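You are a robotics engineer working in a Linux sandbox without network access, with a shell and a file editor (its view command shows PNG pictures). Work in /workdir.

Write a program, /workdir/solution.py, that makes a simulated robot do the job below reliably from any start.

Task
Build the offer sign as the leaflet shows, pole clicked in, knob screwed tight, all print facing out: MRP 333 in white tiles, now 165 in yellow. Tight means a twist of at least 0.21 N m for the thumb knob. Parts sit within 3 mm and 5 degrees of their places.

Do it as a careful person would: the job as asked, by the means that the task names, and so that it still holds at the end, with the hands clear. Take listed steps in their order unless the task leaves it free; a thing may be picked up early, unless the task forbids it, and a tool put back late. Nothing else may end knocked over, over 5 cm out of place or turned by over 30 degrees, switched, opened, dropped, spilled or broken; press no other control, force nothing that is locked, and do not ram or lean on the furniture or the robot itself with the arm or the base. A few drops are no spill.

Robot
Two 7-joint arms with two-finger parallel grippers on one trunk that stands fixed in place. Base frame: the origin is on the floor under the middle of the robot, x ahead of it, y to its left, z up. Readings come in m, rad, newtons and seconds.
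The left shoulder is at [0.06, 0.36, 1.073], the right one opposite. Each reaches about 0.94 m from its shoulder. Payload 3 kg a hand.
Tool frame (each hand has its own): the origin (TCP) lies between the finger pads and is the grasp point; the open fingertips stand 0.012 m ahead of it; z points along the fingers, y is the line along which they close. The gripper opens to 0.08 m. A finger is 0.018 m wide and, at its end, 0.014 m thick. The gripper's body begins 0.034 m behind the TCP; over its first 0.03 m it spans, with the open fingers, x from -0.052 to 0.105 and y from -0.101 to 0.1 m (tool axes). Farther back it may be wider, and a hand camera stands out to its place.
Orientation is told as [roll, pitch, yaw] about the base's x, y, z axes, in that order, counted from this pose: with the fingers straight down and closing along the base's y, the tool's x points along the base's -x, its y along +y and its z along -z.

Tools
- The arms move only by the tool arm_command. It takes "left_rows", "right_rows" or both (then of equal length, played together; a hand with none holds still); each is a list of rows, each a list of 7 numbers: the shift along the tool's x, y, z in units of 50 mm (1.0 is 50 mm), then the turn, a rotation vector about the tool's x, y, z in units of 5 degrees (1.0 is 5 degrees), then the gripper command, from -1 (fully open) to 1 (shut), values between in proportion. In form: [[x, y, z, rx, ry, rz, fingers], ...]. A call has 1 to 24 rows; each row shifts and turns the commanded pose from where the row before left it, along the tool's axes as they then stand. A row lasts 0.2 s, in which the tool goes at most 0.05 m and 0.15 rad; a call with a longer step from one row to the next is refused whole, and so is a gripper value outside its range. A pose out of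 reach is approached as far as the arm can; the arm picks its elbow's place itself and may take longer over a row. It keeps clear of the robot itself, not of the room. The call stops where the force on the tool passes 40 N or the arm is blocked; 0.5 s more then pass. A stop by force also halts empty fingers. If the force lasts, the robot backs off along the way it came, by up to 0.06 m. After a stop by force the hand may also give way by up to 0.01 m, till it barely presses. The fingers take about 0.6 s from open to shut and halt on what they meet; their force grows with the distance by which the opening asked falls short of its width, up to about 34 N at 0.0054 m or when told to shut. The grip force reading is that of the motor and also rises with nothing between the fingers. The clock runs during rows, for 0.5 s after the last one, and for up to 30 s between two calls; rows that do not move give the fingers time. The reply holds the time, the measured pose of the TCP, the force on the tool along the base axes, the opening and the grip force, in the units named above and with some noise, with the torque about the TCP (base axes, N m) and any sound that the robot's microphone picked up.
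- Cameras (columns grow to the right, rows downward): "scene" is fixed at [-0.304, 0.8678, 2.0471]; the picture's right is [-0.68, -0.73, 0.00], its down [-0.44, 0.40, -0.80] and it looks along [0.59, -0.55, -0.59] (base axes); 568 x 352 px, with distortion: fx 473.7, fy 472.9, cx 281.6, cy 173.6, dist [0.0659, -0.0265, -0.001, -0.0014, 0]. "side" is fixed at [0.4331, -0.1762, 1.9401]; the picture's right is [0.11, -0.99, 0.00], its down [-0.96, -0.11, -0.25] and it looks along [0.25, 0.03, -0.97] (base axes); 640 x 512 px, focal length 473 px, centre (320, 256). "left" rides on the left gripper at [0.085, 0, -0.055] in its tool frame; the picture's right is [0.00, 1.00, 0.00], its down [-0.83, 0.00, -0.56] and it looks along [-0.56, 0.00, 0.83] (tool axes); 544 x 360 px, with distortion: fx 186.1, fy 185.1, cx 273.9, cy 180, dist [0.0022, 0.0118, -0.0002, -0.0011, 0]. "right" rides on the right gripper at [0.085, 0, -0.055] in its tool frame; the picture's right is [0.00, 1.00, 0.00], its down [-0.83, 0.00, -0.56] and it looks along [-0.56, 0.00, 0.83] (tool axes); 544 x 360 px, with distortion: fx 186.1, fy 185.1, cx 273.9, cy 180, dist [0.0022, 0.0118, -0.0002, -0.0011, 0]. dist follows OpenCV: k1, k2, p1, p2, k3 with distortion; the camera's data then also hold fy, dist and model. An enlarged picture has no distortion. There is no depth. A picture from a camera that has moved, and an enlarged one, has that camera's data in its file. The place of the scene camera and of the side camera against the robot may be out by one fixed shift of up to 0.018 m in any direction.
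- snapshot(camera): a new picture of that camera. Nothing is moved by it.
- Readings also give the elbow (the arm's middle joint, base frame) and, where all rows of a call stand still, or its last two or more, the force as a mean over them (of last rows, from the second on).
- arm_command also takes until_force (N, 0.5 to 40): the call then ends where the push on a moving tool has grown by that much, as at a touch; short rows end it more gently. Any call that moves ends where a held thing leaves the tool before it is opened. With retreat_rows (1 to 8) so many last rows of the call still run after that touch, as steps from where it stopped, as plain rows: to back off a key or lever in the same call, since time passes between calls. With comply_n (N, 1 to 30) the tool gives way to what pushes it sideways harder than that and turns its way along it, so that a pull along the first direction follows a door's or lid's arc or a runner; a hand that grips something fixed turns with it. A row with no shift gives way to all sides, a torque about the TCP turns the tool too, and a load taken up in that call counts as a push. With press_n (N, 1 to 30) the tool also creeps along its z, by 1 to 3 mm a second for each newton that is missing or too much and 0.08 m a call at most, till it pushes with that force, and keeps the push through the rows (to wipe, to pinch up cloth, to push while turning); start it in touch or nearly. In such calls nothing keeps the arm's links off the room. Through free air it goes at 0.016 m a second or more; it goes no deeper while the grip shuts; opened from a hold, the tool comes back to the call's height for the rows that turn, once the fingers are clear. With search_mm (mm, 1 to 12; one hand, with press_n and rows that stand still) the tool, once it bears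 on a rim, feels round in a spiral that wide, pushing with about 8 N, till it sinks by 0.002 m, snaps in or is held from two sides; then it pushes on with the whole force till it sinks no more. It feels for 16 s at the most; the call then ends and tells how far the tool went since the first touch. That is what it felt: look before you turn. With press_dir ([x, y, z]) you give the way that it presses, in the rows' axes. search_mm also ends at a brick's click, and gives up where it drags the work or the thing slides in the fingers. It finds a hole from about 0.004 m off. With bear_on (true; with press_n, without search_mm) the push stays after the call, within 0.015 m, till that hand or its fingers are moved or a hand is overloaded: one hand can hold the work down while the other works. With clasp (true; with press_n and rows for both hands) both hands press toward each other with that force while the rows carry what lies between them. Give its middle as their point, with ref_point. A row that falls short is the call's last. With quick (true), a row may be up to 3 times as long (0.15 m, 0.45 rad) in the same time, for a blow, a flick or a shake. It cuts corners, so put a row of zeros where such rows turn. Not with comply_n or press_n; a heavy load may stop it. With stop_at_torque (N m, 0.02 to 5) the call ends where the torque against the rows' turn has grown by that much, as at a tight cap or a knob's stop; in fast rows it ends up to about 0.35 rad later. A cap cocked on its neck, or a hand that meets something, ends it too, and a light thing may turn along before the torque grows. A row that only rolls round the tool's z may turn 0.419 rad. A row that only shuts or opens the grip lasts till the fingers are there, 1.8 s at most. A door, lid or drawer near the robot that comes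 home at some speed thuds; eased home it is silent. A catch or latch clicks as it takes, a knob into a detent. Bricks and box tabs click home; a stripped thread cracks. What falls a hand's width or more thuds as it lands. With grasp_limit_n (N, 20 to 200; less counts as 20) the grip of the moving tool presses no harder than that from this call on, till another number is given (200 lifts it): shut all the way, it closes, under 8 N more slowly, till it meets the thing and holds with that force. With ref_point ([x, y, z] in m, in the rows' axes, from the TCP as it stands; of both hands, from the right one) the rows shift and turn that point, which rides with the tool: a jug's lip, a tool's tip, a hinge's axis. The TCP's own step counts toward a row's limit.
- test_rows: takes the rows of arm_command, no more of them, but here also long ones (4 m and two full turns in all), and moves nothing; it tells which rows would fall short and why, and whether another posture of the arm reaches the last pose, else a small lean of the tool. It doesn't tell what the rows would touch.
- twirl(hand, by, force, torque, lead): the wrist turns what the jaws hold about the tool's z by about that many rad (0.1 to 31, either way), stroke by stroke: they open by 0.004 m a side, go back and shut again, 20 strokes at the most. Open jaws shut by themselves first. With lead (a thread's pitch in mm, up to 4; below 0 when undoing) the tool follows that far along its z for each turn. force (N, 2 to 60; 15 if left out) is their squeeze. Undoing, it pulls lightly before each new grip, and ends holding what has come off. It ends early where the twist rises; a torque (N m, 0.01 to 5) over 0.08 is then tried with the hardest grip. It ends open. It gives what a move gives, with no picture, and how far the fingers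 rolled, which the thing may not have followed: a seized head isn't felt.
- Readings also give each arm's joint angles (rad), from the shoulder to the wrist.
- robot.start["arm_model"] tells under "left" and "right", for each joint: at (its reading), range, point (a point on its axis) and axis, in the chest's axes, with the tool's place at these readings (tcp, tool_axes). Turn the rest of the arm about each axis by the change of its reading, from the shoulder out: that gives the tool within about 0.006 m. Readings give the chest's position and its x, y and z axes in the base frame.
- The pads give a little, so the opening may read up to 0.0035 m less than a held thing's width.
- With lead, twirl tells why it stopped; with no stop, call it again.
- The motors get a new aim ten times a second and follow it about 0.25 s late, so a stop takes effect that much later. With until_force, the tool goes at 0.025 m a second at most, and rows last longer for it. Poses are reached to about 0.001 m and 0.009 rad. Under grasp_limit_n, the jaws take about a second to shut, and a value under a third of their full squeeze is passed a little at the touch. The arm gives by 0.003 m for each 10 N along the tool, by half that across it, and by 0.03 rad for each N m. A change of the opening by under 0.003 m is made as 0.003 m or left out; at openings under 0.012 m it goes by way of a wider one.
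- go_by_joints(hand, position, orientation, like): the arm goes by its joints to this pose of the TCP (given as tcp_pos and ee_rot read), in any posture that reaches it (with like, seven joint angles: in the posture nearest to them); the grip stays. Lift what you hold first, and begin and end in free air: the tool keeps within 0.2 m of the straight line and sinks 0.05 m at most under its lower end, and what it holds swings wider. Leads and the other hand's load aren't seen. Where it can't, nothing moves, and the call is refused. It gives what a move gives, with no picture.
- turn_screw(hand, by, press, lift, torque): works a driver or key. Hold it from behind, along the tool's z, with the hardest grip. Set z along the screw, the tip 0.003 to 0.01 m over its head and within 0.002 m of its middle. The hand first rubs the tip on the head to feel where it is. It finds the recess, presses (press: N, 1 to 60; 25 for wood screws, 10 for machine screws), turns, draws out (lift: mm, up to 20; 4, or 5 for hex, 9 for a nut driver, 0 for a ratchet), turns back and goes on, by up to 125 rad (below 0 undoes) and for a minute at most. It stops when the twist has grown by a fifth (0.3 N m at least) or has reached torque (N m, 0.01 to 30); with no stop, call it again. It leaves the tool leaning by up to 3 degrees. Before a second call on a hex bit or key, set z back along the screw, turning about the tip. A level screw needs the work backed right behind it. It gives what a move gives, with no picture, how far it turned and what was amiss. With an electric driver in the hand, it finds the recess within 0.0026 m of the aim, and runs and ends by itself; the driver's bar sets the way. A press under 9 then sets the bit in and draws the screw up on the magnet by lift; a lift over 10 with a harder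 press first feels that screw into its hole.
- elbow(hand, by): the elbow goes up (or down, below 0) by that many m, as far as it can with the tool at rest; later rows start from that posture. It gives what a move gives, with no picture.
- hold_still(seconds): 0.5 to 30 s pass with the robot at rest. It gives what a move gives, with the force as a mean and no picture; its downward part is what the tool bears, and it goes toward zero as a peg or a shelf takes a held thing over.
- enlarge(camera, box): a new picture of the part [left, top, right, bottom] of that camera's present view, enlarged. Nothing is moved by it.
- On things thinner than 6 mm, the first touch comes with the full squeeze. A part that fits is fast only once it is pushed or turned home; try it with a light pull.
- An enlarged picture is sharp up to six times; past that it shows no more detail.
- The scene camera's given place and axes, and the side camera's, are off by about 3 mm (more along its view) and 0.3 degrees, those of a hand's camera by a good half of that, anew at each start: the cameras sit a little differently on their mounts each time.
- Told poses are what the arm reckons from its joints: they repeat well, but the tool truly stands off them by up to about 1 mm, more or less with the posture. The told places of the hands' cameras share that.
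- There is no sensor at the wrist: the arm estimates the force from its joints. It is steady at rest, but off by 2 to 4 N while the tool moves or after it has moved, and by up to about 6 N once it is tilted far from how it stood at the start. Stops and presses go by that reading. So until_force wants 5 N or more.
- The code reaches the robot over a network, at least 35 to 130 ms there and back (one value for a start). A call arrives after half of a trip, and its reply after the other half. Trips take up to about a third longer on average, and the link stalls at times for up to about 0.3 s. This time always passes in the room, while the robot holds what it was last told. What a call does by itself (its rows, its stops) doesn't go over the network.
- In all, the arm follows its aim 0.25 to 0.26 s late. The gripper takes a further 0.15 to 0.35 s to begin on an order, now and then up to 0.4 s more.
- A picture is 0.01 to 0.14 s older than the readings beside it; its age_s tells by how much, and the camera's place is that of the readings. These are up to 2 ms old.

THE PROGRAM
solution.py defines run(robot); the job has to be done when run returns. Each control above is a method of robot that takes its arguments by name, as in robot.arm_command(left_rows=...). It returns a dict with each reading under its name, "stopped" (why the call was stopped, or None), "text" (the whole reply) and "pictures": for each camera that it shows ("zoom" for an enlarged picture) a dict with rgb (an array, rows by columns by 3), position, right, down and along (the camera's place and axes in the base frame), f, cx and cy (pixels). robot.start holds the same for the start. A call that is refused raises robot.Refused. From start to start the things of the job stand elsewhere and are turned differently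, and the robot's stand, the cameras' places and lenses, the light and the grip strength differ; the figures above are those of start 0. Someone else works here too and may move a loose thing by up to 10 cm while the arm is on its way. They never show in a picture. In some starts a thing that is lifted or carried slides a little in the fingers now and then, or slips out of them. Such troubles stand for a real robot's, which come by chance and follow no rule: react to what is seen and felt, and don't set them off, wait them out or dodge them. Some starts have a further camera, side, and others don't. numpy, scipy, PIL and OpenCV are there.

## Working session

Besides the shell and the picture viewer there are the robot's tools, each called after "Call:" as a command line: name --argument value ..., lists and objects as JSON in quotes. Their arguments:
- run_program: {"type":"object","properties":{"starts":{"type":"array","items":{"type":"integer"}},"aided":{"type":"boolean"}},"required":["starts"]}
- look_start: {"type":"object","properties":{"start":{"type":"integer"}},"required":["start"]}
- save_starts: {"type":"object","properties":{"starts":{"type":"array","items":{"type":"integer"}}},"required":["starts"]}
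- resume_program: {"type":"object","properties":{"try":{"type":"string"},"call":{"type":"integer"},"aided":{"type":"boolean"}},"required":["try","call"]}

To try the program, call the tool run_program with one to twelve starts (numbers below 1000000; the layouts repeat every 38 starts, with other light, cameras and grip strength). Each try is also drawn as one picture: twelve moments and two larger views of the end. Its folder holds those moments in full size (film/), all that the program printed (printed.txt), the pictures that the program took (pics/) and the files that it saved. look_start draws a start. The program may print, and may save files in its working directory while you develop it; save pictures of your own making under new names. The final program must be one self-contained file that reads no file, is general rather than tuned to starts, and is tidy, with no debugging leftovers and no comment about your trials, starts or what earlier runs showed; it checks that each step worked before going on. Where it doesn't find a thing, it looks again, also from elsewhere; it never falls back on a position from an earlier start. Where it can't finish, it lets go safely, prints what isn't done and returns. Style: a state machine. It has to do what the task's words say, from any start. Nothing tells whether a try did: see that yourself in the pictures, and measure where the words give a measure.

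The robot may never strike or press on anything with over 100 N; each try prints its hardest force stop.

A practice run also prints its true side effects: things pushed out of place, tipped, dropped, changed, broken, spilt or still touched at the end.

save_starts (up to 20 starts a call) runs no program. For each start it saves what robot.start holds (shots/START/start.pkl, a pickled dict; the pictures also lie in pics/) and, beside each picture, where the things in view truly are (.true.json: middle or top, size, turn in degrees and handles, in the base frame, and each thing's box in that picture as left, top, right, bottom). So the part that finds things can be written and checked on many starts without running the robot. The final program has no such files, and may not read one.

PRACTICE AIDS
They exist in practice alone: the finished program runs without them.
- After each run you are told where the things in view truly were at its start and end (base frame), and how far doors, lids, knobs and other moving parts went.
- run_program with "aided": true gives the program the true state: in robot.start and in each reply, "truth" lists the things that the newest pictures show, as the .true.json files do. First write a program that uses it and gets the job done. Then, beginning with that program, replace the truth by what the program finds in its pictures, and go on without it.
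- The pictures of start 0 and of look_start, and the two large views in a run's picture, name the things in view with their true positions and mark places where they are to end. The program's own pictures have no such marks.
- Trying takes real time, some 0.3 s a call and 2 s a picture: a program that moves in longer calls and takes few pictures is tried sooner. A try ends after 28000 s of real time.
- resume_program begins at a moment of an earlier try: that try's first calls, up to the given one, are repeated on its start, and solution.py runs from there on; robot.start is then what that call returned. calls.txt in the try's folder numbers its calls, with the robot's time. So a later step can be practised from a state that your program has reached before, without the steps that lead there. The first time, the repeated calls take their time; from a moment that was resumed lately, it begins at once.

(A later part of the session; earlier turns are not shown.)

```bash
cd /workdir && cat src/50_arm.py src/60_world.py
```

```text
# ---------------------------------------------------------------------------
# The arms: reach, motion, grip and the hands' cameras.
# ---------------------------------------------------------------------------

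class Setback(Exception):
    """A step did not go as it should."""


class NoWay(Setback):
    """An arm cannot get to where it is wanted."""


DOWN = np.diag([-1.0, 1.0, -1.0, 1.0])
FULL_OPENING = 0.08
STIFFNESS = 2000.0
SIGHT = 20 * DEG
WRIST_LENGTH, WRIST_OFFSET, UPPER_ARM, FOREARM, ELBOW_CRANK = 0.207, 0.088, 0.3266, 0.3928, 0.215
TWIST_MIDDLE, TWIST_RANGE = 45 * DEG, 155 * DEG


def camera_pose(picture):
    pose = shift(*picture["position"])
    pose[:3, :3] = Rotation.from_matrix(np.c_[picture["right"], picture["down"], picture["along"]]).as_matrix()
    return pose


def swing_of(pose):
    """Rotation vector that swings the fingers from straight down to where they point."""
    return unit(np.cross(-EZ, pose[:3, 2])) * math.acos(min(1.0, max(-1.0, -pose[2, 2])))


class Arm:
    def __init__(self, robot, side):
        start = robot.start
        self.robot, self.side = robot, side
        self.handedness = 1 if side == "left" else -1
        self.shoulder = np.array(start["chest position"]) + np.array(start["arm_model"][side]["point"][0])
        self.heard_snap = False
        self.read(start)
        self.aim, self.opening = self.pose, FULL_OPENING
        picture = start["pictures"][side]
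        self.told_mount = self.mount = invert(self.pose) @ camera_pose(picture)
        self.focal, self.centre = picture["f"], np.array([picture["cx"], picture["cy"]])
        self.picture_size = np.array(picture["rgb"].shape[1::-1])
        self.white = (1.0, 1.0, 1.0)
        self.rest = shift(0.38, self.handedness * 0.5, 1.16) @ DOWN

    def read(self, reply):
        side = self.side
        self.pose = shift(*reply[side + "_tcp_pos"]) @ DOWN
        self.pose[:3, :3] = Rotation.from_euler("xyz", reply[side + "_ee_rot"]).as_matrix() @ DOWN[:3, :3]
        self.gap, self.force = reply[side + "_finger_gap"], np.array(reply[side + "_wrist_force"])
        self.heard_snap |= any(line.startswith("heard") and ("snap" in line or "click" in line)
                               for line in reply.get("text", "").splitlines())
        return reply

    def call(self, control, **arguments):
        try:
            return getattr(self.robot, control)(**arguments)
        except self.robot.Refused as refusal:
            raise Setback(f"{control} was refused: {refusal}") from None

    # Reach.  The first four also take stacks of poses.

    def wrist(self, pose):
        """The wrist's two joints: the one on the tool's axis, and the one that the forearm holds."""
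        axis = pose[..., :3, 2]
        roll = pose[..., :3, 3] - WRIST_LENGTH * axis
        out = roll - self.shoulder
        return roll, roll - WRIST_OFFSET * unit(out - axis * np.sum(out * axis, axis=-1, keepdims=True))

    def spare_reach(self, pose):
        return UPPER_ARM + FOREARM - np.linalg.norm(self.wrist(pose)[1] - self.shoulder, axis=-1)

    def bearing(self, pose):
        out = pose[..., :3, 3] - WRIST_LENGTH * pose[..., :3, 2] - self.shoulder
        return np.arctan2(out[..., 1], out[..., 0])

    def twist(self, pose):
        """How far the last joint stands from the middle of its range."""
        yaw = np.arctan2(-pose[..., 1, 0] - pose[..., 0, 1], pose[..., 1, 1] - pose[..., 0, 0])
        return wrapped(yaw - self.bearing(pose) + self.handedness * TWIST_MIDDLE)

    def reaches(self, pose, spare=0.012):
        return self.spare_reach(pose) > spare and abs(self.twist(pose)) < TWIST_RANGE

    def within_reach(self, pose, spare=0.02):
        """The pose, drawn level toward the shoulder as far as need be."""
        inward = unit((self.shoulder - pose[:3, 3]) * (1, 1, 0))
        for _ in range(6):
            pose = nudged(pose, inward * max(spare - self.spare_reach(pose), 0))
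        return pose

    def forearm(self, pose):
        """Centres of balls that cover the wrist and the forearm, which bulges to the left."""
        roll, bend = self.wrist(pose)
        for _ in range(2):
            span = min(float(np.linalg.norm(bend - self.shoulder)), UPPER_ARM + FOREARM - 1e-4)
            out = unit(bend - self.shoulder)
            along = (UPPER_ARM ** 2 - FOREARM ** 2 + span ** 2) / (2 * span)
            elbow = self.shoulder + out * along + unit(EZ - out * out[2]) * math.sqrt(max(UPPER_ARM ** 2 - along ** 2, 0))
            ahead = unit(bend - elbow)
            ahead = unit(ahead - ELBOW_CRANK * unit(EZ - ahead * ahead[2]))
            left = unit(np.cross(ahead, pose[:3, 2]))
            left *= math.copysign(1, left @ np.cross(EZ, ahead))
            bend = roll - WRIST_OFFSET * np.cross(pose[:3, 2], left)
        balls = np.array([(0, 0), (0, 0.07), (0.09, 0.06), (0.16, 0.04), (0.23, 0), (0.3, 0)])
        return np.vstack([roll, bend + balls @ (-ahead, left)])

    # Motion

    def turning(self, start, end):
        """A bound on the angle that the tool turns through on its way."""
        yaws = [self.twist(pose) + self.bearing(pose) for pose in (start, end)]
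        swing = float(np.linalg.norm(swing_of(end) - swing_of(start)))
        return swing + abs(yaws[1] - yaws[0]) + 0.3 * abs(self.bearing(end) - self.bearing(start))

    def path(self, start, end, shares):
        """Poses on the straight way; the tool turns the way round that its last joint allows."""
        swings, twists = (swing_of(start), swing_of(end)), (self.twist(start), self.twist(end))
        poses = []
        for share in shares:
            pose = shift(*start[:3, 3] + (end[:3, 3] - start[:3, 3]) * share)
            pose = pose @ turn(swings[0] + (swings[1] - swings[0]) * share)
            twist = twists[0] + (twists[1] - twists[0]) * share
            poses.append(pose @ turn(EZ, twist - self.twist(pose @ DOWN)) @ DOWN)
        return poses

    def follow(self, poses, **options):
        """Runs through the poses, one in each row, and gives the last reply."""
        grip = 1 - 2 * self.opening / FULL_OPENING
        for first in range(0, len(poses), 24):
            batch = poses[first:first + 24]
            steps = [invert(start) @ end for start, end in zip([self.aim, *batch], batch)]
            rows = [[*step[:3, 3] / 0.05, *rotation_between(np.eye(4), step) / (5 * DEG), grip] for step in steps]
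            reply = self.read(self.call("arm_command", **{self.side + "_rows": np.array(rows).tolist()}, **options))
            self.aim = batch[-1]
            if reply["stopped"] or distance(self.aim, self.pose) > 2 * MM or angle_between(self.aim, self.pose) > DEG:
                self.aim = self.pose
            if reply["stopped"]:
                break
        return reply

    def move(self, *goals, stride=0.04, **options):
        """Goes by straight lines from goal to goal, easing in and out."""
        poses = []
        for start, end in zip((self.aim, *goals), goals):
            rows = max(distance(start, end) / stride, self.turning(start, end) / 0.125)
            speeds = np.ones(math.ceil(rows + 1e-9))
            if rows > 1.5 and stride > 0.01:
                speeds = np.r_[0.5, np.ones(math.ceil(rows - 1)), 0.5]
            poses += self.path(start, end, np.cumsum(speeds) / speeds.sum())
        return self.follow(poses, **options)

    def go(self, *goals, **options):
        """A move through free air; it has to arrive."""
        for way in (goals, goals[-1:]):
            reply = self.move(*way, **options)
            if reply["stopped"]:
                raise Setback(f"the {self.side} arm was stopped: {reply['stopped']}")
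            if distance(self.pose, goals[-1]) < 4 * MM and angle_between(self.pose, goals[-1]) < 2.5 * DEG:
                return
        raise NoWay(f"the {self.side} arm fell short")

    def creep(self, move, force=None, stride=0.004, **options):
        """Shifts the tool slowly.  With a force it stops at a touch; gives whether it did."""
        rows = math.ceil(np.linalg.norm(move) / stride + 1e-9)
        poses = [nudged(self.aim, np.array(move) * (row + 1) / rows) for row in range(rows)]
        return bool(self.follow(poses, **({"until_force": force} if force else {}), **options)["stopped"])

    def settle(self, goal, point=(0, 0, 0), within=0.35 * MM):
        """Trims the pose until the point, given in tool axes, is where the goal puts it."""
        for _ in range(5):
            rotation = rotation_between(self.pose, goal)
            askew = np.linalg.norm(rotation) > 0.6 * DEG
            if not askew and np.linalg.norm(carry(goal, point) - carry(self.pose, point)) < within:
                break
            rotation = rotation * askew
            miss = carry(goal, point) - carry(nudged(self.pose, rotation=rotation), point)
            self.go(nudged(self.aim, miss, rotation), stride=0.008)

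    def press(self, force, **options):
        """Presses straight down with so many newtons and keeps the push."""
        self.follow([self.aim] * 10, press_n=force, press_dir=(self.pose[:3, :3].T @ -EZ).tolist(), **options)

    def ease(self):
        """Takes back the push that the tool bears down with."""
        for _ in range(3):
            if self.force[2] < 5:
                break
            self.follow([raised(self.aim, self.force[2] / STIFFNESS)])
        self.aim = self.pose

    def rise(self, height=0.028):
        self.go(self.within_reach(raised(self.aim, height), 0.003), stride=0.012)

    def set_opening(self, opening):
        if opening != self.opening:
            self.opening = opening
            self.follow([self.aim])

    def twirl(self, angle, squeeze, torque):
        """Screws in what is between the fingers and ends open.  Gives whether the torque was reached."""
        reply = self.read(self.call("twirl", hand=self.side, by=angle, force=squeeze, torque=torque, lead=THREAD_PITCH))
        self.aim, self.opening = self.pose, self.gap
        return "rose to the torque" in (reply["stopped"] or "")

    # Camera

    def camera(self, pose=None):
        return (self.pose if pose is None else pose) @ self.mount

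    def picture(self, left, top, right, bottom):
        """An enlarged View of a part of the camera's picture."""
        box = [int(round(value)) for value in (left, top, right, bottom)]
        picture = self.call("enlarge", camera=self.side, box=box)["pictures"]["zoom"]
        self.pose = camera_pose(picture) @ invert(self.told_mount)
        blockers = [(finger_shape(round(self.gap / MM)), self.pose)]
        return View(picture["rgb"], self.camera(), picture["f"], (picture["cx"], picture["cy"]), blockers, self.white)

    def viewpoint(self, target, span, slant, yaw):
        """The pose from which the camera, slanted from the upright, has the target so far ahead."""
        pose = turn(EZ, yaw) @ turn(EY, SIGHT - slant) @ DOWN
        return nudged(pose, target - carry(pose, self.mount[:3, 3] + span * np.array([-math.sin(SIGHT), 0, math.cos(SIGHT)])))

    def faces(self, points):
        """Whether most of the points lie within the camera's picture."""
        local = carry(invert(self.camera()), points)
        return np.mean((self.focal * abs(local[:, :2]) < local[:, 2:] * self.picture_size / 2).all(axis=1)) > 0.7

    def look_at(self, points, margin=6 * MM, most=6.0):
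        """The closest View that shows the points."""
        local = carry(invert(self.camera()), points)
        depth = np.maximum(local[:, 2:], 0.02)
        pixels, margin = self.centre + self.focal * local[:, :2] / depth, self.focal * margin / depth
        low = np.clip((pixels - margin).min(axis=0), 0, self.picture_size)
        high = np.clip((pixels + margin).max(axis=0), 0, self.picture_size)
        half = self.picture_size / 2 * max(((high - low) / self.picture_size).max(), 1 / most)
        middle = np.clip((low + high) / 2, half, self.picture_size - half)
        return self.picture(*(middle - half), *(middle + half))

    def calibrate(self):
        """Finds how the camera truly sits on the hand, and its white, from the look of the fingers."""
        marks = finger_marks(self.gap)
        views = [self.look_at(carry(self.pose, half), 9 * MM) for half in np.split(marks.points, 2)]
        for view in views:
            view.blockers = []
        camera = views[0].camera
        match = fit(marks, self.pose, views, freedoms(camera, (3, 3, 5), (0.3, 0.3, 0.3)), pivot=camera[:3, 3], tries=20)
        if match.score < 0.6:
            return False
        self.mount = invert(match.pose) @ camera
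        backs = [[(8.8 * MM, side * (self.gap / 2 + 12 * MM), z * MM) for z in range(-3, 7)] for side in (-1, 1)]
        white = np.median([view.sample(view.rgb, view.project(carry(match.pose, back))[0])
                           for view, back in zip(views, backs)], axis=(0, 1))
        self.white = np.maximum(white, 40) / 190
        return True


# ---------------------------------------------------------------------------
# The world as it is believed to be, and free ways through it.
# ---------------------------------------------------------------------------

SAFE_GAP, ARM_GAP, FOREARM_RADIUS = 14 * MM, 45 * MM, 0.06


class Thing:
    """Something that stands on its own, sits in a seat of another thing, or is held by an arm."""

    def __init__(self, name, shape):
        self.name, self.shape = name, shape
        self.base = self.seat = self.offset = self.digit = None
        self.sure = self.fast = self.handled = False
        self.misses = 0

    @property
    def root(self):
        return self.base.root if isinstance(self.base, Thing) else self

    @property
    def known(self):
        return self.root.offset is not None

    @property
    def pose(self):
        return self.offset if self.base is None else self.base.pose @ self.offset

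    @pose.setter
    def pose(self, pose):
        self.offset = pose if self.base is None else invert(self.base.pose) @ pose

    @property
    def body(self):
        return self.shape, self.pose

    @property
    def corners(self):
        return carry(self.pose, self.shape.corners)

    @property
    def middle(self):
        return carry(self.pose, self.shape.middle)

    @property
    def lift(self):
        """How far it has to be drawn straight up to come free."""
        return (self.seat.entry if self.seat else 8 * MM) + 5 * MM

    def edges_near(self, point, reach):
        """A few points of those edges that are within reach of the point."""
        points = carry(self.pose, self.shape.points)
        return points[thinned(np.flatnonzero(np.linalg.norm(points - point, axis=1) < reach), 30)]

    def attach(self, base, offset, seat=None):
        self.base, self.offset, self.seat = base, offset, seat
        self.sure, self.fast = True, False

    def lose(self):
        """Keeps the pose only as a hint of where to look."""
        self.attach(None, self.pose)
        self.sure = False


class Seat:
    """A place on a base for a part of one shape, whose tip enters it so many mm above its end."""

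    def __init__(self, base, shape, offset, entry, turns=(0,), tip=(0, 0, 0)):
        self.base, self.shape, self.entry, self.tip = base, shape, entry * MM, np.array(tip) * MM
        self.offsets = [offset @ turn(EZ, angle * DEG) for angle in turns]

    @property
    def mouth(self):
        return carry(self.base.pose, carry(self.offsets[0], self.tip) + self.entry * EZ)

    def goal(self, offset):
        """Where the part is to end; a tilt of the base counts only for the place of the mouth."""
        return righted(self.base.pose, self.mouth) @ offset

    def nearest(self, offset):
        return min(self.offsets, key=lambda each: angle_between(each, offset))

    def misfit(self, offset):
        """How far a part with this offset stands beside its seat, above it, and tilted or turned in it."""
        error = invert(self.nearest(offset)) @ offset
        move = carry(error, self.shape.middle) - self.shape.middle
        angle = tilt_of(error) if self.shape is KNOB else angle_between(np.eye(4), error)
        return math.hypot(*move[:2]), move[2], angle


class World:
    def __init__(self, arms):
        self.arms = arms
        self.station, self.rack = Thing("station", STATION), Thing("tile rack", RACK)
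        self.holder, self.foot = Thing("parts holder", HOLDER), Thing("foot", FOOT)
        self.pole, self.frame, self.knob = Thing("pole", POLE), Thing("frame", FRAME), Thing("knob", KNOB)
        self.plate, self.disc = Thing("name plate", PLATE), Thing("disc", DISC)
        self.tiles = [Thing("white tile", WHITE_TILE) for _ in RACK_WHITE]
        self.tiles += [Thing("yellow tile", YELLOW_TILE) for _ in RACK_YELLOW]
        self.things = [self.station, self.rack, self.holder, self.foot, self.pole, self.frame, self.knob,
                       self.plate, self.disc, *self.tiles]
        self.stores = []
        for tile, place in zip(self.tiles, RACK_WHITE + RACK_YELLOW):
            self.store(tile, Seat(self.rack, tile.shape, at(place), SLOT_DEPTH, (0, 180)))
        self.store(self.plate, Seat(self.holder, PLATE, at(HOLDER_PLATE), SLOT_DEPTH, (0, 180)))
        self.store(self.disc, Seat(self.holder, DISC, at(HOLDER_DISC), SLOT_DEPTH, (0, 180)))
        self.store(self.pole, Seat(self.holder, POLE, at(HOLDER_POLE), 30.0, QUARTERS))

    def store(self, part, seat):
        self.stores.append(seat)
        part.attach(seat.base, seat.offsets[0], seat)

    def bare_place(self, shape, pose):
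        """A place on the table, as a seat."""
        return Seat(self.station, shape, invert(self.station.pose) @ pose, 0.0, TWELFTHS if shape is KNOB else (0,))

    def set_in(self, part, seat, offset):
        if seat.base is self.station:
            part.attach(None, seat.goal(offset))
        else:
            part.attach(seat.base, seat.offsets[0] if part is self.pole else offset, seat)

    def true_up(self):
        """Takes each part to sit true in its seat.  The foot follows what was last seen of the frame on it."""
        if self.frame.root is self.foot:
            place = carry(self.frame.pose, np.array(KNOB_ON_FRAME) * MM)
            self.foot.pose = standing((*place[:2], self.foot.pose[2, 3]), heading_of(self.frame.pose))
        for thing in self.things:
            if thing.seat:
                thing.offset = thing.seat.nearest(thing.offset)

    @contextmanager
    def supposing(self):
        """Undoes, on leaving, all that was changed in the world."""
        saved = [dict(vars(thing)) for thing in self.things]
        try:
            yield
        finally:
            for thing, state in zip(self.things, saved):
                vars(thing).update(state)

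    def occupant(self, seat):
        return next((thing for thing in self.things if thing.seat is seat), None)

    def load_of(self, arm):
        return next((thing for thing in self.things if thing.base is arm), None)

    def other(self, arm):
        return next(other for other in self.arms if other is not arm)

    def family(self, root):
        return [thing for thing in self.things if thing.root is root]

    def whole(self, root):
        """The shape of a thing together with all that sits in it."""
        shape = Shape()
        for thing in self.family(root):
            pose, link = np.eye(4), thing
            while link is not root:
                pose, link = link.offset @ pose, link.base
            shape.add(thing.shape, pose)
        return shape

    def bodies(self, *but):
        return [thing.body for thing in self.things if thing.known and thing not in but]

    def table_spots(self, rights, backs):
        """Points of the table top, given in m to the right of and behind the middle of the station."""
        return carry(self.station.pose, [(right, back, 0.0) for right, back in product(rights, backs)])

    def arm_bodies(self, arm, pose, opening, *but):
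        load = self.load_of(arm)
        bodies = [(finger_shape(round(opening / MM)), pose), (HAND, pose)]
        return bodies + ([(load.shape, pose @ load.offset)] if load and load not in but else [])

    def lowest(self, arm, pose):
        return min(carry(place, shape.corners)[:, 2].min() for shape, place in self.arm_bodies(arm, pose, arm.gap))

    def room(self, arm, pose, opening, *but):
        """The least clearance of the arm and its load at a pose, up to the safe gap."""
        obstacles = self.bodies(self.load_of(arm), *but)
        forearm = arm.forearm(pose)
        least = min([shape.nearest(place, forearm, SAFE_GAP + FOREARM_RADIUS) - FOREARM_RADIUS
                     for shape, place in obstacles], default=SAFE_GAP)
        return clearance(self.arm_bodies(arm, pose, opening, *but), obstacles, least)

    def leeway(self, arm, pose, opening):
        """Like room, but the other arm counts too, and has to be given a wider berth."""
        other = self.other(arm)
        hands = self.arm_bodies(arm, pose, opening), self.arm_bodies(other, other.pose, other.gap)
        forearms = arm.forearm(pose), other.forearm(other.pose)
        apart = min(ARM_GAP, np.linalg.norm(forearms[0][:, None] - forearms[1], axis=2).min() - 2 * FOREARM_RADIUS)
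        for hand, forearm in zip(hands, forearms[::-1]):
            for shape, place in hand:
                apart = shape.nearest(place, forearm, apart + FOREARM_RADIUS) - FOREARM_RADIUS
        return min(self.room(arm, pose, opening), clearance(*hands, apart) + SAFE_GAP - ARM_GAP)

    def route(self, arm, goal):
        """The poses by which the arm gets to the goal without touching anything."""
        start, opening = arm.aim, max(arm.opening, arm.gap)
        ends = [(pose, self.leeway(arm, pose, opening) - 2 * MM) for pose in (start, goal)]
        least_spare = min(0.006, arm.spare_reach(start), arm.spare_reach(goal)) - MM

        def free(pose):
            need = min(SAFE_GAP - 2 * MM, *(room + 0.2 * distance(pose, end) for end, room in ends))
            return self.leeway(arm, pose, opening) >= need

        for vias in detours(arm, start, goal):
            poses = []
            for first, second in zip([start, *vias], [*vias, goal]):
                count = math.ceil((distance(first, second) + 0.13 * arm.turning(first, second)) / 0.016 + 1e-9)
                poses += arm.path(first, second, (np.arange(count) + 1) / count)
            if all(arm.spare_reach(pose) > least_spare for pose in poses) and all(
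                    free(pose) for first in (2, 0, 1, 3) for pose in poses[first::4]):
                return [*vias, goal]
        raise NoWay(f"the {arm.side} arm has no free way")


def detours(arm, start, goal):
    """Ways from start to goal, the plainest first."""
    yield []
    top = max(start[2, 3], goal[2, 3])
    for back, rise in product((0.0, 0.07, 0.15), (0.0, 0.04, 0.08, 0.13, 0.19)):
        ends = [arm.within_reach(nudged(pose, (-back, 0, top + rise - pose[2, 3]))) for pose in (start, goal)]
        yield [via for via, end in zip(ends, (start, goal)) if distance(via, end) > 4 * MM]
        if rise and distance(*ends) + 0.13 * arm.turning(*ends) > 0.15:
            halfway = arm.path(*ends, [0.5])[0]
            yield [ends[0], arm.within_reach(nudged(halfway, (-0.12, 0, 0.03))), ends[1]]
    chance = np.random.default_rng(0)
    for _ in range(60):
        yield [arm.within_reach(nudged(pose, chance.uniform((-0.16, -0.1, 0), (0.02, 0.1, 0.2))))
               for pose in (start, goal)]
```

```bash
cd /workdir && cat src/65_grips.py src/70_eyes.py
```

```text
# ---------------------------------------------------------------------------
# Grips, and the choice of an arm, a grip and a stop on the way for moving a part.
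# ---------------------------------------------------------------------------

MOST_LEAN, RELEASE = 61 * DEG, 9 * MM
KNOB_GRASP, KNOB_LOOSE = 21.0, 6.0

# pose: the tool in the part's axes.  short: how far above the end of a seat the part has to be let go.
Grip = namedtuple("Grip", "pose width opening short cost")
# offset: the part's end pose in the axes of the seat's base.
Move = namedtuple("Move", "cost arm part grip seat offset")


def grip(point, spin, lean, width, opening, back=0.0, short=0.0, cost=0.0):
    """With spin 0 the fingers close along the part's x, and the camera and the lean are to its front."""
    pose = at(point) @ turn(EZ, spin * DEG) @ turn(EX, lean * DEG) @ turn(EZ, math.pi / 2) @ DOWN @ at((0, 0, -back))
    return Grip(pose, width * MM, opening * MM, short * MM, cost)


def edge_grips(width, height, opening):
    """A tile in a row is held by the upper ends of its sides, so that the fingers clear its neighbours."""
    grips = []
    for lean in (28, 21, 35, 42, 49):
        sine, cosine = math.sin(lean * DEG), math.cos(lean * DEG)
        tip = max(5.5 * sine + 12 * cosine, 8.9 * sine + 9.3 * cosine)
        point = (0, 2.5 - 12 * sine, height - 8 + tip)
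        grips.append(grip(point, 0, lean, width - 1, opening, short=9.0, cost=(abs(lean - 28) - lean) / 100))
    return grips


def face_grips(point, back=0.0, cost=0.0):
    """A card is pinched by its faces, with the TCP drawn back from the point along the fingers."""
    return [grip(point, spin, lean, 3.5, 16, back, cost=cost + abs(point[0]) / 100)
            for spin in (90, 270) for lean in range(-45, 46, 9)]


def knob_grips():
    """Round its head: from above, from the side of the boss, or with the very tips of the fingers."""
    above = [((0, 0, KNOB_GRASP), lean, 0, 0.0) for lean in (0, 10, 20, 27, 34, 40)]
    aside = [((0, 0, 17), lean, 2.5, 0.2) for lean in (40, 50)]
    below = [((0, 0, 11), lean, 2.5, 0.2) for lean in (130, 140)]
    tips = [((0, 0, 17), lean, 8, 0.8) for lean in (30, 35, 40, 45)]
    return [grip(point, spin, side * lean, 27.2, 46, back, cost=cost)
            for point, lean, back, cost in above + aside + below + tips for spin in TWELFTHS for side in {1, -1}]


GRIPS = {
    FOOT: [grip((0, 0, 40), spin, lean, 25.5, 50) for spin in (0, 90, 270) for lean in range(-30, 31, 10)],
    POLE: [grip((0, 0, 158), spin, lean, 16, 40) for spin in QUARTERS for lean in range(-40, 41, 10)],
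    FRAME: [grip((0, 0, 110), 180, lean, 23.7, 46) for lean in (-17, -9, 0, 10, 20)]
           + [grip((0, 0, 110), 0, lean, 23.7, 46, cost=0.6) for lean in (17, 9, 0, -10, -20)],
    KNOB: knob_grips(),
    YELLOW_TILE: edge_grips(40, 61, 42.7) + face_grips((0, 0, 58), cost=0.5),
    WHITE_TILE: edge_grips(30, 43, 38) + face_grips((0, 0, 42), cost=0.5),
    PLATE: [each for x in (0, 12, -12, 25, -25, -38) for each in face_grips((x, 0, 42))],
    DISC: face_grips((0, 0, 55), back=16),
}


def strain(arm, pose, rise, least_spare=10 * MM):
    """How hard it is for the arm to stand at the pose and to rise from it; infinite if it cannot."""
    if -pose[2, 2] < math.cos(MOST_LEAN) or abs(pose[2, 1]) > 0.12:
        return math.inf
    spare, twist = min(arm.spare_reach(pose), arm.spare_reach(raised(pose, rise))), abs(arm.twist(pose))
    if spare < least_spare or twist > TWIST_RANGE:
        return math.inf
    return 12 * max(0.04 - spare, 0) + max(twist - TWIST_RANGE + 0.3, 0) + 0.3 * math.acos(min(1.0, -pose[2, 2]))


def roomy(world, arm, part, pose, opening):
    """Whether the hand has room round a part at this pose, and on its way there from above."""
    return all(world.room(arm, raised(pose, rise), opening, part) > 0.4 * MM for rise in (0, 0.012, 0.025))


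def takes(world, part, start):
    """The strain, arm and grip of each way within reach to take a part that stands at the start."""
    ways = [(each.cost + strain(arm, start @ each.pose, part.lift, 4 * MM), arm, each)
            for arm, each in product(world.arms, GRIPS[part.shape])]
    return [way for way in ways if way[0] < math.inf]


def direct_move(world, part, start, seat, offsets=None):
    """The easiest move from the start into the seat for which the hand has reach and room, or None."""
    moves = []
    for (taking, arm, each), offset in product(takes(world, part, start), offsets or seat.offsets):
        goal = seat.base.pose @ offset
        cost = taking + strain(arm, goal @ each.pose, seat.entry + 0.012)
        if cost < math.inf:
            moves.append(Move(cost + 0.05 * angle_between(start, goal), arm, part, each, seat, offset))
    cramped = set()
    for move in sorted(moves, key=lambda move: move.cost):
        _, arm, _, each, _, offset = move
        if (arm, id(each)) in cramped or not roomy(world, arm, part, start @ each.pose, each.opening):
            cramped.add((arm, id(each)))
        elif roomy(world, arm, part, raised(seat.goal(offset), each.short) @ each.pose, each.width + RELEASE):
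            return move
    return None


def stops(world, part):
    """Where and how a part can wait to be taken anew: in a free store, or for the knob on the bare table."""
    if part.shape is not KNOB:
        return [(seat, [offset]) for seat in world.stores for offset in seat.offsets
                if seat.shape is part.shape and world.occupant(seat) in (None, part)]
    others = world.bodies(part, world.station)
    spots = world.table_spots(np.arange(0.44, 0.9, 0.04), (-0.07, -0.03, 0.01))
    gaps = np.array([clearance([(KNOB, shift(*spot))], others, 0.07) for spot in spots])
    best = [spots[index] for index in np.argsort(0.2 * spots[:, 0] - gaps)[:3] if gaps[index] > 0.03]
    upright, _, *lying = ways_to_rest(KNOB)
    seats = [world.bare_place(KNOB, shift(*spot) @ rest) for spot in best for rest in (upright, *lying)]
    return [(seat, seat.offsets) for seat in seats]


def first_leg(world, part, start, seat, legs):
    """The first of so many moves that bring the part into the seat, or None."""
    if legs == 1:
        return direct_move(world, part, start, seat)
    if not any(roomy(world, arm, part, start @ each.pose, each.opening) for _, arm, each in takes(world, part, start)):
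        return None
    for stop, offsets in stops(world, part):
        move = direct_move(world, part, start, stop, offsets)
        if move and first_leg(world, part, stop.goal(move.offset), seat, legs - 1):
            return move
    return None


def next_move(world, parts, seat):
    """The move that brings one of the parts into the seat, or to a stop on the way there, or None."""
    for legs in (1, 2, 3) if seat.shape in CARDS else (1, 2):
        moves = [first_leg(world, part, part.pose, seat, legs) for part in parts]
        if any(moves):
            return min(filter(None, moves), key=lambda move: move.cost)
    return None


def twirl_stand(arms, knob):
    """The arm that best turns a knob whose seat is at this pose, and its upright pose for that."""
    pose = shift(*knob[:3, 3]) @ at((0, 0, KNOB_LOOSE + KNOB_GRASP)) @ DOWN
    arm = max(arms, key=lambda arm: arm.spare_reach(pose))
    return arm, nudged(pose, rotation=-arm.twist(pose) * EZ)


def pressing_stand(world, card):
    """An arm, and its pose with the shut fingertips on the top of a card."""
    top, stands = carry(card.pose, (0, 0, card.shape.corners[:, 2].max())), []
    for arm, each in product(world.arms, GRIPS[card.shape]):
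        pose = card.pose @ each.pose
        tips = carry(pose, finger_shape(0).corners)
        pose = nudged(pose, top - tips[tips[:, 2] < tips[:, 2].min() + 0.3 * MM].mean(axis=0))
        stands.append((strain(arm, pose, 0.02, 4 * MM) + distance(arm.pose, pose) + angle_between(arm.pose, pose), arm, pose))
    for cost, arm, pose in sorted(stands, key=lambda stand: stand[0]):
        if cost < math.inf and roomy(world, arm, card, pose, 0.0):
            return arm, pose
    raise NoWay(f"no hand can press the {card.name} home")


def foot_pulls(world):
    """The free level shifts of the foot after which a hand can turn the knob, the best first."""
    foot, pulls = world.foot, []
    others = world.bodies(world.station, *world.family(foot))
    for pull in product(np.arange(0, -0.13, -0.008), (0, 0.02, -0.02), [0.0]):
        way = [(FOOT, nudged(foot.pose, np.array(pull) * share)) for share in (0.25, 0.5, 0.75, 1)]
        end, length = way[-1][1], float(np.linalg.norm(pull))
        overhang = max(TABLE_FRONT * MM - carry(invert(world.station.pose) @ end, FOOT.corners)[:, 1].min(), 0)
        if not length or overhang < 0.02 and clearance(way, others, 0.01) > 0.007:
            knob = end @ at(POLE_IN_FOOT) @ at(FRAME_ON_POLE) @ at(KNOB_ON_FRAME)
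            bother = 13 * length + 0.2 * bool(length) + 4 * abs(pull[1]) + 30 * overhang
            pulls.append((strain(*twirl_stand(world.arms, knob), 0.006) + bother, pull))
    return [np.array(pull) for cost, pull in sorted(pulls) if cost < math.inf]


# ---------------------------------------------------------------------------
# Looking: where to stand, how to find a thing, and how to measure it.
# ---------------------------------------------------------------------------

HINT = 0.16
SURVEY_STANDS = [(0.52, 0.25), (0.47, 0.36), (0.5, 0.17)]
# How far a thing may stand off its believed pose: mm along, and degrees about, the base axes.
SWAY = {FOOT: ((4, 4, 0.5), (0, 0, 2)), POLE: ((4, 4, 0.7), (0.7, 0.7, 2)), FRAME: ((4, 4, 3), (2, 2, 2)),
        KNOB: ((4, 4, 0.6), (0, 0, 4)), RACK: ((4, 4, 0.5), (0, 0, 1.5)), HOLDER: ((4, 4, 0.5), (0, 0, 1.5)),
        **{shape: ((3, 3, 1), (1, 1, 1.5)) for shape in CARDS}}


def shows(thing, match, expected=True):
    """Whether a match is good enough.  The large parts have many faint edges."""
    if thing.shape.size > 0.1:
        return match.score > (0.28 if expected else 0.36)
    return match.score > (0.33 if expected else 0.5)


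class Eyes:
    """Keeps the world up to date with what the hands' cameras see."""

    def __init__(self, world):
        self.world, self.arms = world, world.arms

    def park(self, arm):
        if distance(arm.pose, arm.rest) > 0.02:
            arm.go(*self.world.route(arm, arm.rest))

    def travel(self, arm, goal):
        """Takes an arm to a pose, with the other one out of the way."""
        self.park(self.world.other(arm))
        arm.go(*self.world.route(arm, goal))

    def stands(self, arms, points, span, slant, yaw, floor, blockers):
        """Arms and poses from which a camera shows the points, with the hand above the floor; the best first."""
        world, stands = self.world, []
        target = (points.min(axis=0) + points.max(axis=0)) / 2
        for arm, extra, more_slant, more_yaw in product(arms, (0, 0.06, 0.12), (0, -12, 12, 24), (0, 25, -25, 50, -50)):
            pose = arm.viewpoint(target, span + extra, (slant + more_slant) * DEG, (yaw + more_yaw) * DEG)
            if arm.reaches(pose, 0.015) and world.lowest(arm, pose) > floor:
                eye = arm.camera(pose)[:3, 3]
                covered = np.any([shape.hides(place, eye, points) for shape, place in blockers], axis=0).mean()
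                cost = (2 * covered + 4 * extra + abs(more_slant) / 100 + abs(more_yaw) / 200
                        + 0.4 * distance(arm.pose, pose) + 0.5 * bool(world.load_of(arm)))
                stands.append((cost, arm, pose))
        return [stand[1:] for stand in sorted(stands, key=lambda stand: stand[0])]

    def stand_over(self, points, span, slant=32, yaw=0, floor=0.0, hidden=()):
        """Brings a camera to where it shows the points well.  Gives its arm."""
        world = self.world
        for arm, pose in self.stands(self.arms, points, span, slant, yaw, floor, world.bodies(*hidden)):
            if world.room(arm, pose, max(arm.gap, arm.opening)) > SAFE_GAP - MM:
                self.travel(arm, pose)
                return arm
        raise NoWay("no camera can be brought there")

    def view_of(self, thing):
        """A view of a thing from close by, and of a card's face.  If need be, a camera is brought there."""
        def shows_well(arm):
            sight = carry(invert(thing.pose), arm.camera()[:3, 3]) - thing.shape.middle
            edge_on = thing.shape in CARDS and abs(unit(sight)[1]) < 0.35
            return np.linalg.norm(sight) < 0.4 and arm.faces(thing.corners) and not edge_on

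        near = sorted(filter(shows_well, self.arms), key=lambda arm: distance(arm.camera(), thing.pose))
        arm = near[0] if near else self.stand_over(thing.corners, 0.14 + thing.shape.size, 45, hidden=[thing])
        return self.look_past(arm, thing.corners, 0.02)

    def look_past(self, arm, points, margin):
        """A view of the points, in which the other hand may stand."""
        view, other = arm.look_at(points, margin), self.world.other(arm)
        view.blockers += [(finger_shape(round(other.gap / MM)), other.pose), (HAND, other.pose)]
        return view

    def side_view(self, holder, seat):
        """The other camera's view of a held part over its seat, set right by the seat's base; or None.

        A part can slide only between the pads, so the view is taken along the line on which the fingers close."""
        world = self.world
        arm, part, base = world.other(holder), world.load_of(holder), seat.base
        across = holder.pose[:3, 1] * np.sign(holder.pose[:3, 1] @ (1, -arm.handedness, 0))
        yaw = float(np.clip(math.atan2(across[1], across[0]) / DEG, -65, 65))
        points = np.vstack([part.edges_near(seat.mouth, 0.2 if part is world.pole else 0.08), base.edges_near(seat.mouth, 0.04)])
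        blockers = world.bodies(part) + world.arm_bodies(holder, holder.pose, holder.gap)
        stands = [pose for _, pose in self.stands([arm], points, 0.27, 60, yaw, 0.0, blockers)]
        for pose in islice((pose for pose in stands if world.leeway(arm, pose, arm.gap) > SAFE_GAP - MM), 3):
            with suppress(NoWay):
                arm.go(*world.route(arm, pose))
                view = self.look_past(arm, points, 0.02)
                freedom = np.hstack([freedoms(view.camera, (4, 4, 0.5)), freedoms(rotation=(0.5, 0.5, 0.7))])
                match = self.match(base, [view], freedom, seat.mouth)
                if shows(base, match):
                    view.camera = nudged(view.camera, seat.mouth - carry(match.pose @ invert(base.pose), seat.mouth))
                    return view
        return None

    def sway(self, thing, share=1.0):
        move, rotation = SWAY[thing.shape]
        if thing is self.world.frame and self.world.knob.fast:
            move, rotation = (4, 4, 1.5), (0.5, 0.5, 2)
        return freedoms(np.eye(4), move, rotation) * share

    def match(self, thing, views, freedom, pivot=None):
        world = self.world
        parts = world.family(thing) if thing is world.rack else [thing]
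        return fit(world.whole(thing) if parts[1:] else thing.shape, thing.pose, views, freedom, world.bodies(*parts), pivot)

    def measure(self, thing, views, freedom):
        """Fits a thing's pose to the views; gives whether it showed in them."""
        match = self.match(thing, views, freedom)
        if shows(thing, match):
            thing.pose = match.pose
        return shows(thing, match)

    def require(self, thing, views, freedom):
        """Measures a thing.  If it does not show, it or what it sits in has to be looked for."""
        if self.measure(thing, views, freedom):
            thing.misses = 0
            return
        thing.misses += 1
        if thing.misses % 2 == 0 and thing.seat:
            thing.lose()
        thing.root.sure = False
        raise Setback(f"the {thing.name} is not where it was")

    def observe(self, arm, thing, share=1.0):
        freedom = self.sway(thing, share)
        if thing.shape in CARDS and abs(arm.pose[:3, 1] @ thing.pose[:3, 1]) > 0.7:
            freedom = freedoms(thing.pose, (0.8, 3, 0.6), (1, 0.4, 1.5)) * share
        self.require(thing, [arm.look_at(thing.corners)], freedom)

    def observe_load(self, arm, views):
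        """Measures how a part sits between the fingers.  It is taken to have slid only where that shows clearly."""
        part, tool = self.world.load_of(arm), arm.pose
        fit_from = partial(fit, part.shape, views=views, others=self.world.bodies(part), pivot=tool[:3, 3])
        play = 2.5 if views[1:] else 0.8
        held = fit_from(part.pose, freedom=freedoms(tool, (play, 0.6, play), (0.6, 1.2, 0.6)))
        slid = max((fit_from(tool @ turn(EY, angle * DEG) @ part.offset, freedom=freedoms(tool, (7, 0.7, 7), (0.7, 4, 0.7)))
                    for angle in range(-21, 22, 7)), key=lambda match: match.score)
        match = slid if slid.score > held.score + 0.04 else held
        if not shows(part, match):
            raise Setback(f"the {part.name} does not show in the hand")
        part.pose = match.pose

    def find(self, thing, spots, views):
        """The best match round the spots for a thing with all that sits in it."""
        world = self.world
        levels = (TABLE_TOP,) if thing in (world.rack, world.holder, world.foot) else (TABLE_TOP, HOLDER_TOP, FOOT_TOP)
        return find(world.whole(thing), ways_to_rest(thing.shape, thing.handled), [spot[:2] for spot in spots], views,
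                    world.bodies(*world.family(thing)), levels)

    def survey(self):
        """Finds the rack, by it the station, and roughly the other large things."""
        world = self.world
        for x, y in SURVEY_STANDS:
            views = []
            for arm in self.arms:
                arm.go(shift(x, arm.handedness * y, 1.17) @ turn(EY, -15 * DEG) @ DOWN)
                views += [arm.look_at([(ahead, arm.handedness * (y + aside), 0.93) for ahead in (0.55, 0.9)
                                       for aside in band], 0) for band in ((-0.3, 0.03), (-0.03, 0.3))]
            rack = self.find(world.rack, list(product(np.arange(0.5, 0.9, CELL), np.arange(0, 0.56, CELL))), views)
            if rack.score > 1.5 * HINT:
                break
        else:
            raise Setback("the tile rack is nowhere to be seen")
        world.station.pose = world.rack.pose = rack.pose
        spots = world.table_spots(np.arange(0.2, 0.93, CELL), np.arange(-0.06, 0.27, CELL))
        for thing in (world.holder, world.foot, world.frame):
            match = self.find(thing, spots, views)
            if match.score > HINT:
                thing.pose = match.pose

    def glimpse(self, thing, target, slant, yaw):
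        """Looks from afar round a point of the table, and gives the best match."""
        world = self.world
        whole, floor = world.whole(thing), self.floor_over(thing)
        for arm in self.arms:
            if world.lowest(arm, arm.pose) < floor:
                arm.go(*world.route(arm, arm.within_reach(raised(arm.pose, floor - world.lowest(arm, arm.pose)))))
        spots = np.array([(target[0] + x, target[1] + y, HOLDER_TOP) for x, y in product((-CELL, 0, CELL), repeat=2)])
        arm = self.stand_over(spots + 0.015 * EZ, 0.27, slant, yaw, floor, world.family(thing))
        return self.find(thing, spots, [arm.look_at(np.vstack([spots, spots + whole.size * EZ]), 0.03 + whole.size / 3)])

    def floor_over(self, thing):
        """A height above which a hand cannot touch the thing, wherever it stands."""
        return FOOT_TOP + self.world.whole(thing).corners[:, 2].max() + 0.012

    def confirm(self, thing, pose, slant, yaw):
        """Looks closely at where a thing seems to be.  Gives whether it is there."""
        world = self.world
        family, whole = world.family(thing), world.whole(thing)
        corners = carry(pose, whole.corners)
        arm = self.stand_over(corners, 0.13 + 0.7 * whole.size, slant, yaw, self.floor_over(thing), family)
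        match = self.find(thing, [carry(pose, thing.shape.middle)], [arm.look_at(corners, 0.025)])
        if match.score > HINT:
            view = arm.look_at(carry(match.pose, whole.corners))
            match = fit(whole, match.pose, [view], self.sway(thing), world.bodies(*family))
        if shows(thing, match, expected=False):
            thing.pose, thing.sure = match.pose, True
        return thing.sure

    def look_for(self, thing, target, slant, yaw):
        """Gives whether a thing is found round a point.  If it is gone from where it just was, it is near."""
        with suppress(NoWay):
            for _ in range(2):
                match = self.glimpse(thing, target, slant, yaw)
                if match.score > HINT and self.confirm(thing, match.pose, slant, yaw):
                    return True
                if match.score < 2 * HINT:
                    break
                target = carry(match.pose, thing.shape.middle)
        return False

    def look_in(self, part, seat):
        """Gives whether a part that was lost sits in this seat."""
        world = self.world
        with world.supposing():
            part.attach(seat.base, seat.offsets[0], seat)
            there = self.measure(part, [self.view_of(part)], freedoms(move=(2, 2, 6), rotation=(2, 2, 2)))
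            offset = part.offset
        if there:
            part.attach(seat.base, offset, seat)
        return there

    def hunt(self, thing, most=None):
        """Looks for a thing round where it was, and then all over the table, from several sides."""
        world = self.world
        hint = thing.middle if thing.known else carry(world.station.pose, (0.7, 0.05, 0))
        table = sorted(world.table_spots(np.arange(-0.18, 0.95, 0.22), (-0.02, 0.18)),
                       key=lambda spot: np.linalg.norm(spot - hint))
        sides = ((30, 0), (10, 0), (26, 45), (26, -45))
        looks = [(hint, *side) for side in sides if thing.known]
        looks += [(spot, *side) for spots in (table[:5], table[5:]) for side in sides for spot in spots]
        return any(self.look_for(thing, *look) for look in looks[:most])

    def read_tiles(self, slant):
        """Reads the digits of the tiles in the rack."""
        world = self.world
        tiles = [tile for tile in world.tiles if tile.base is world.rack]
        arm = self.stand_over(np.vstack([tile.corners for tile in tiles]), 0.22, slant, hidden=world.family(world.rack))
        for shape in TILES:
            row = [tile for tile in tiles if tile.shape is shape]
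            view = arm.look_at(np.vstack([tile.corners for tile in row]))
            for tile in row:
                match = self.match(tile, [view], self.sway(tile, 0.6))
                if shows(tile, match):
                    tile.digit = read_digit(shape, match.pose, view) or tile.digit
```

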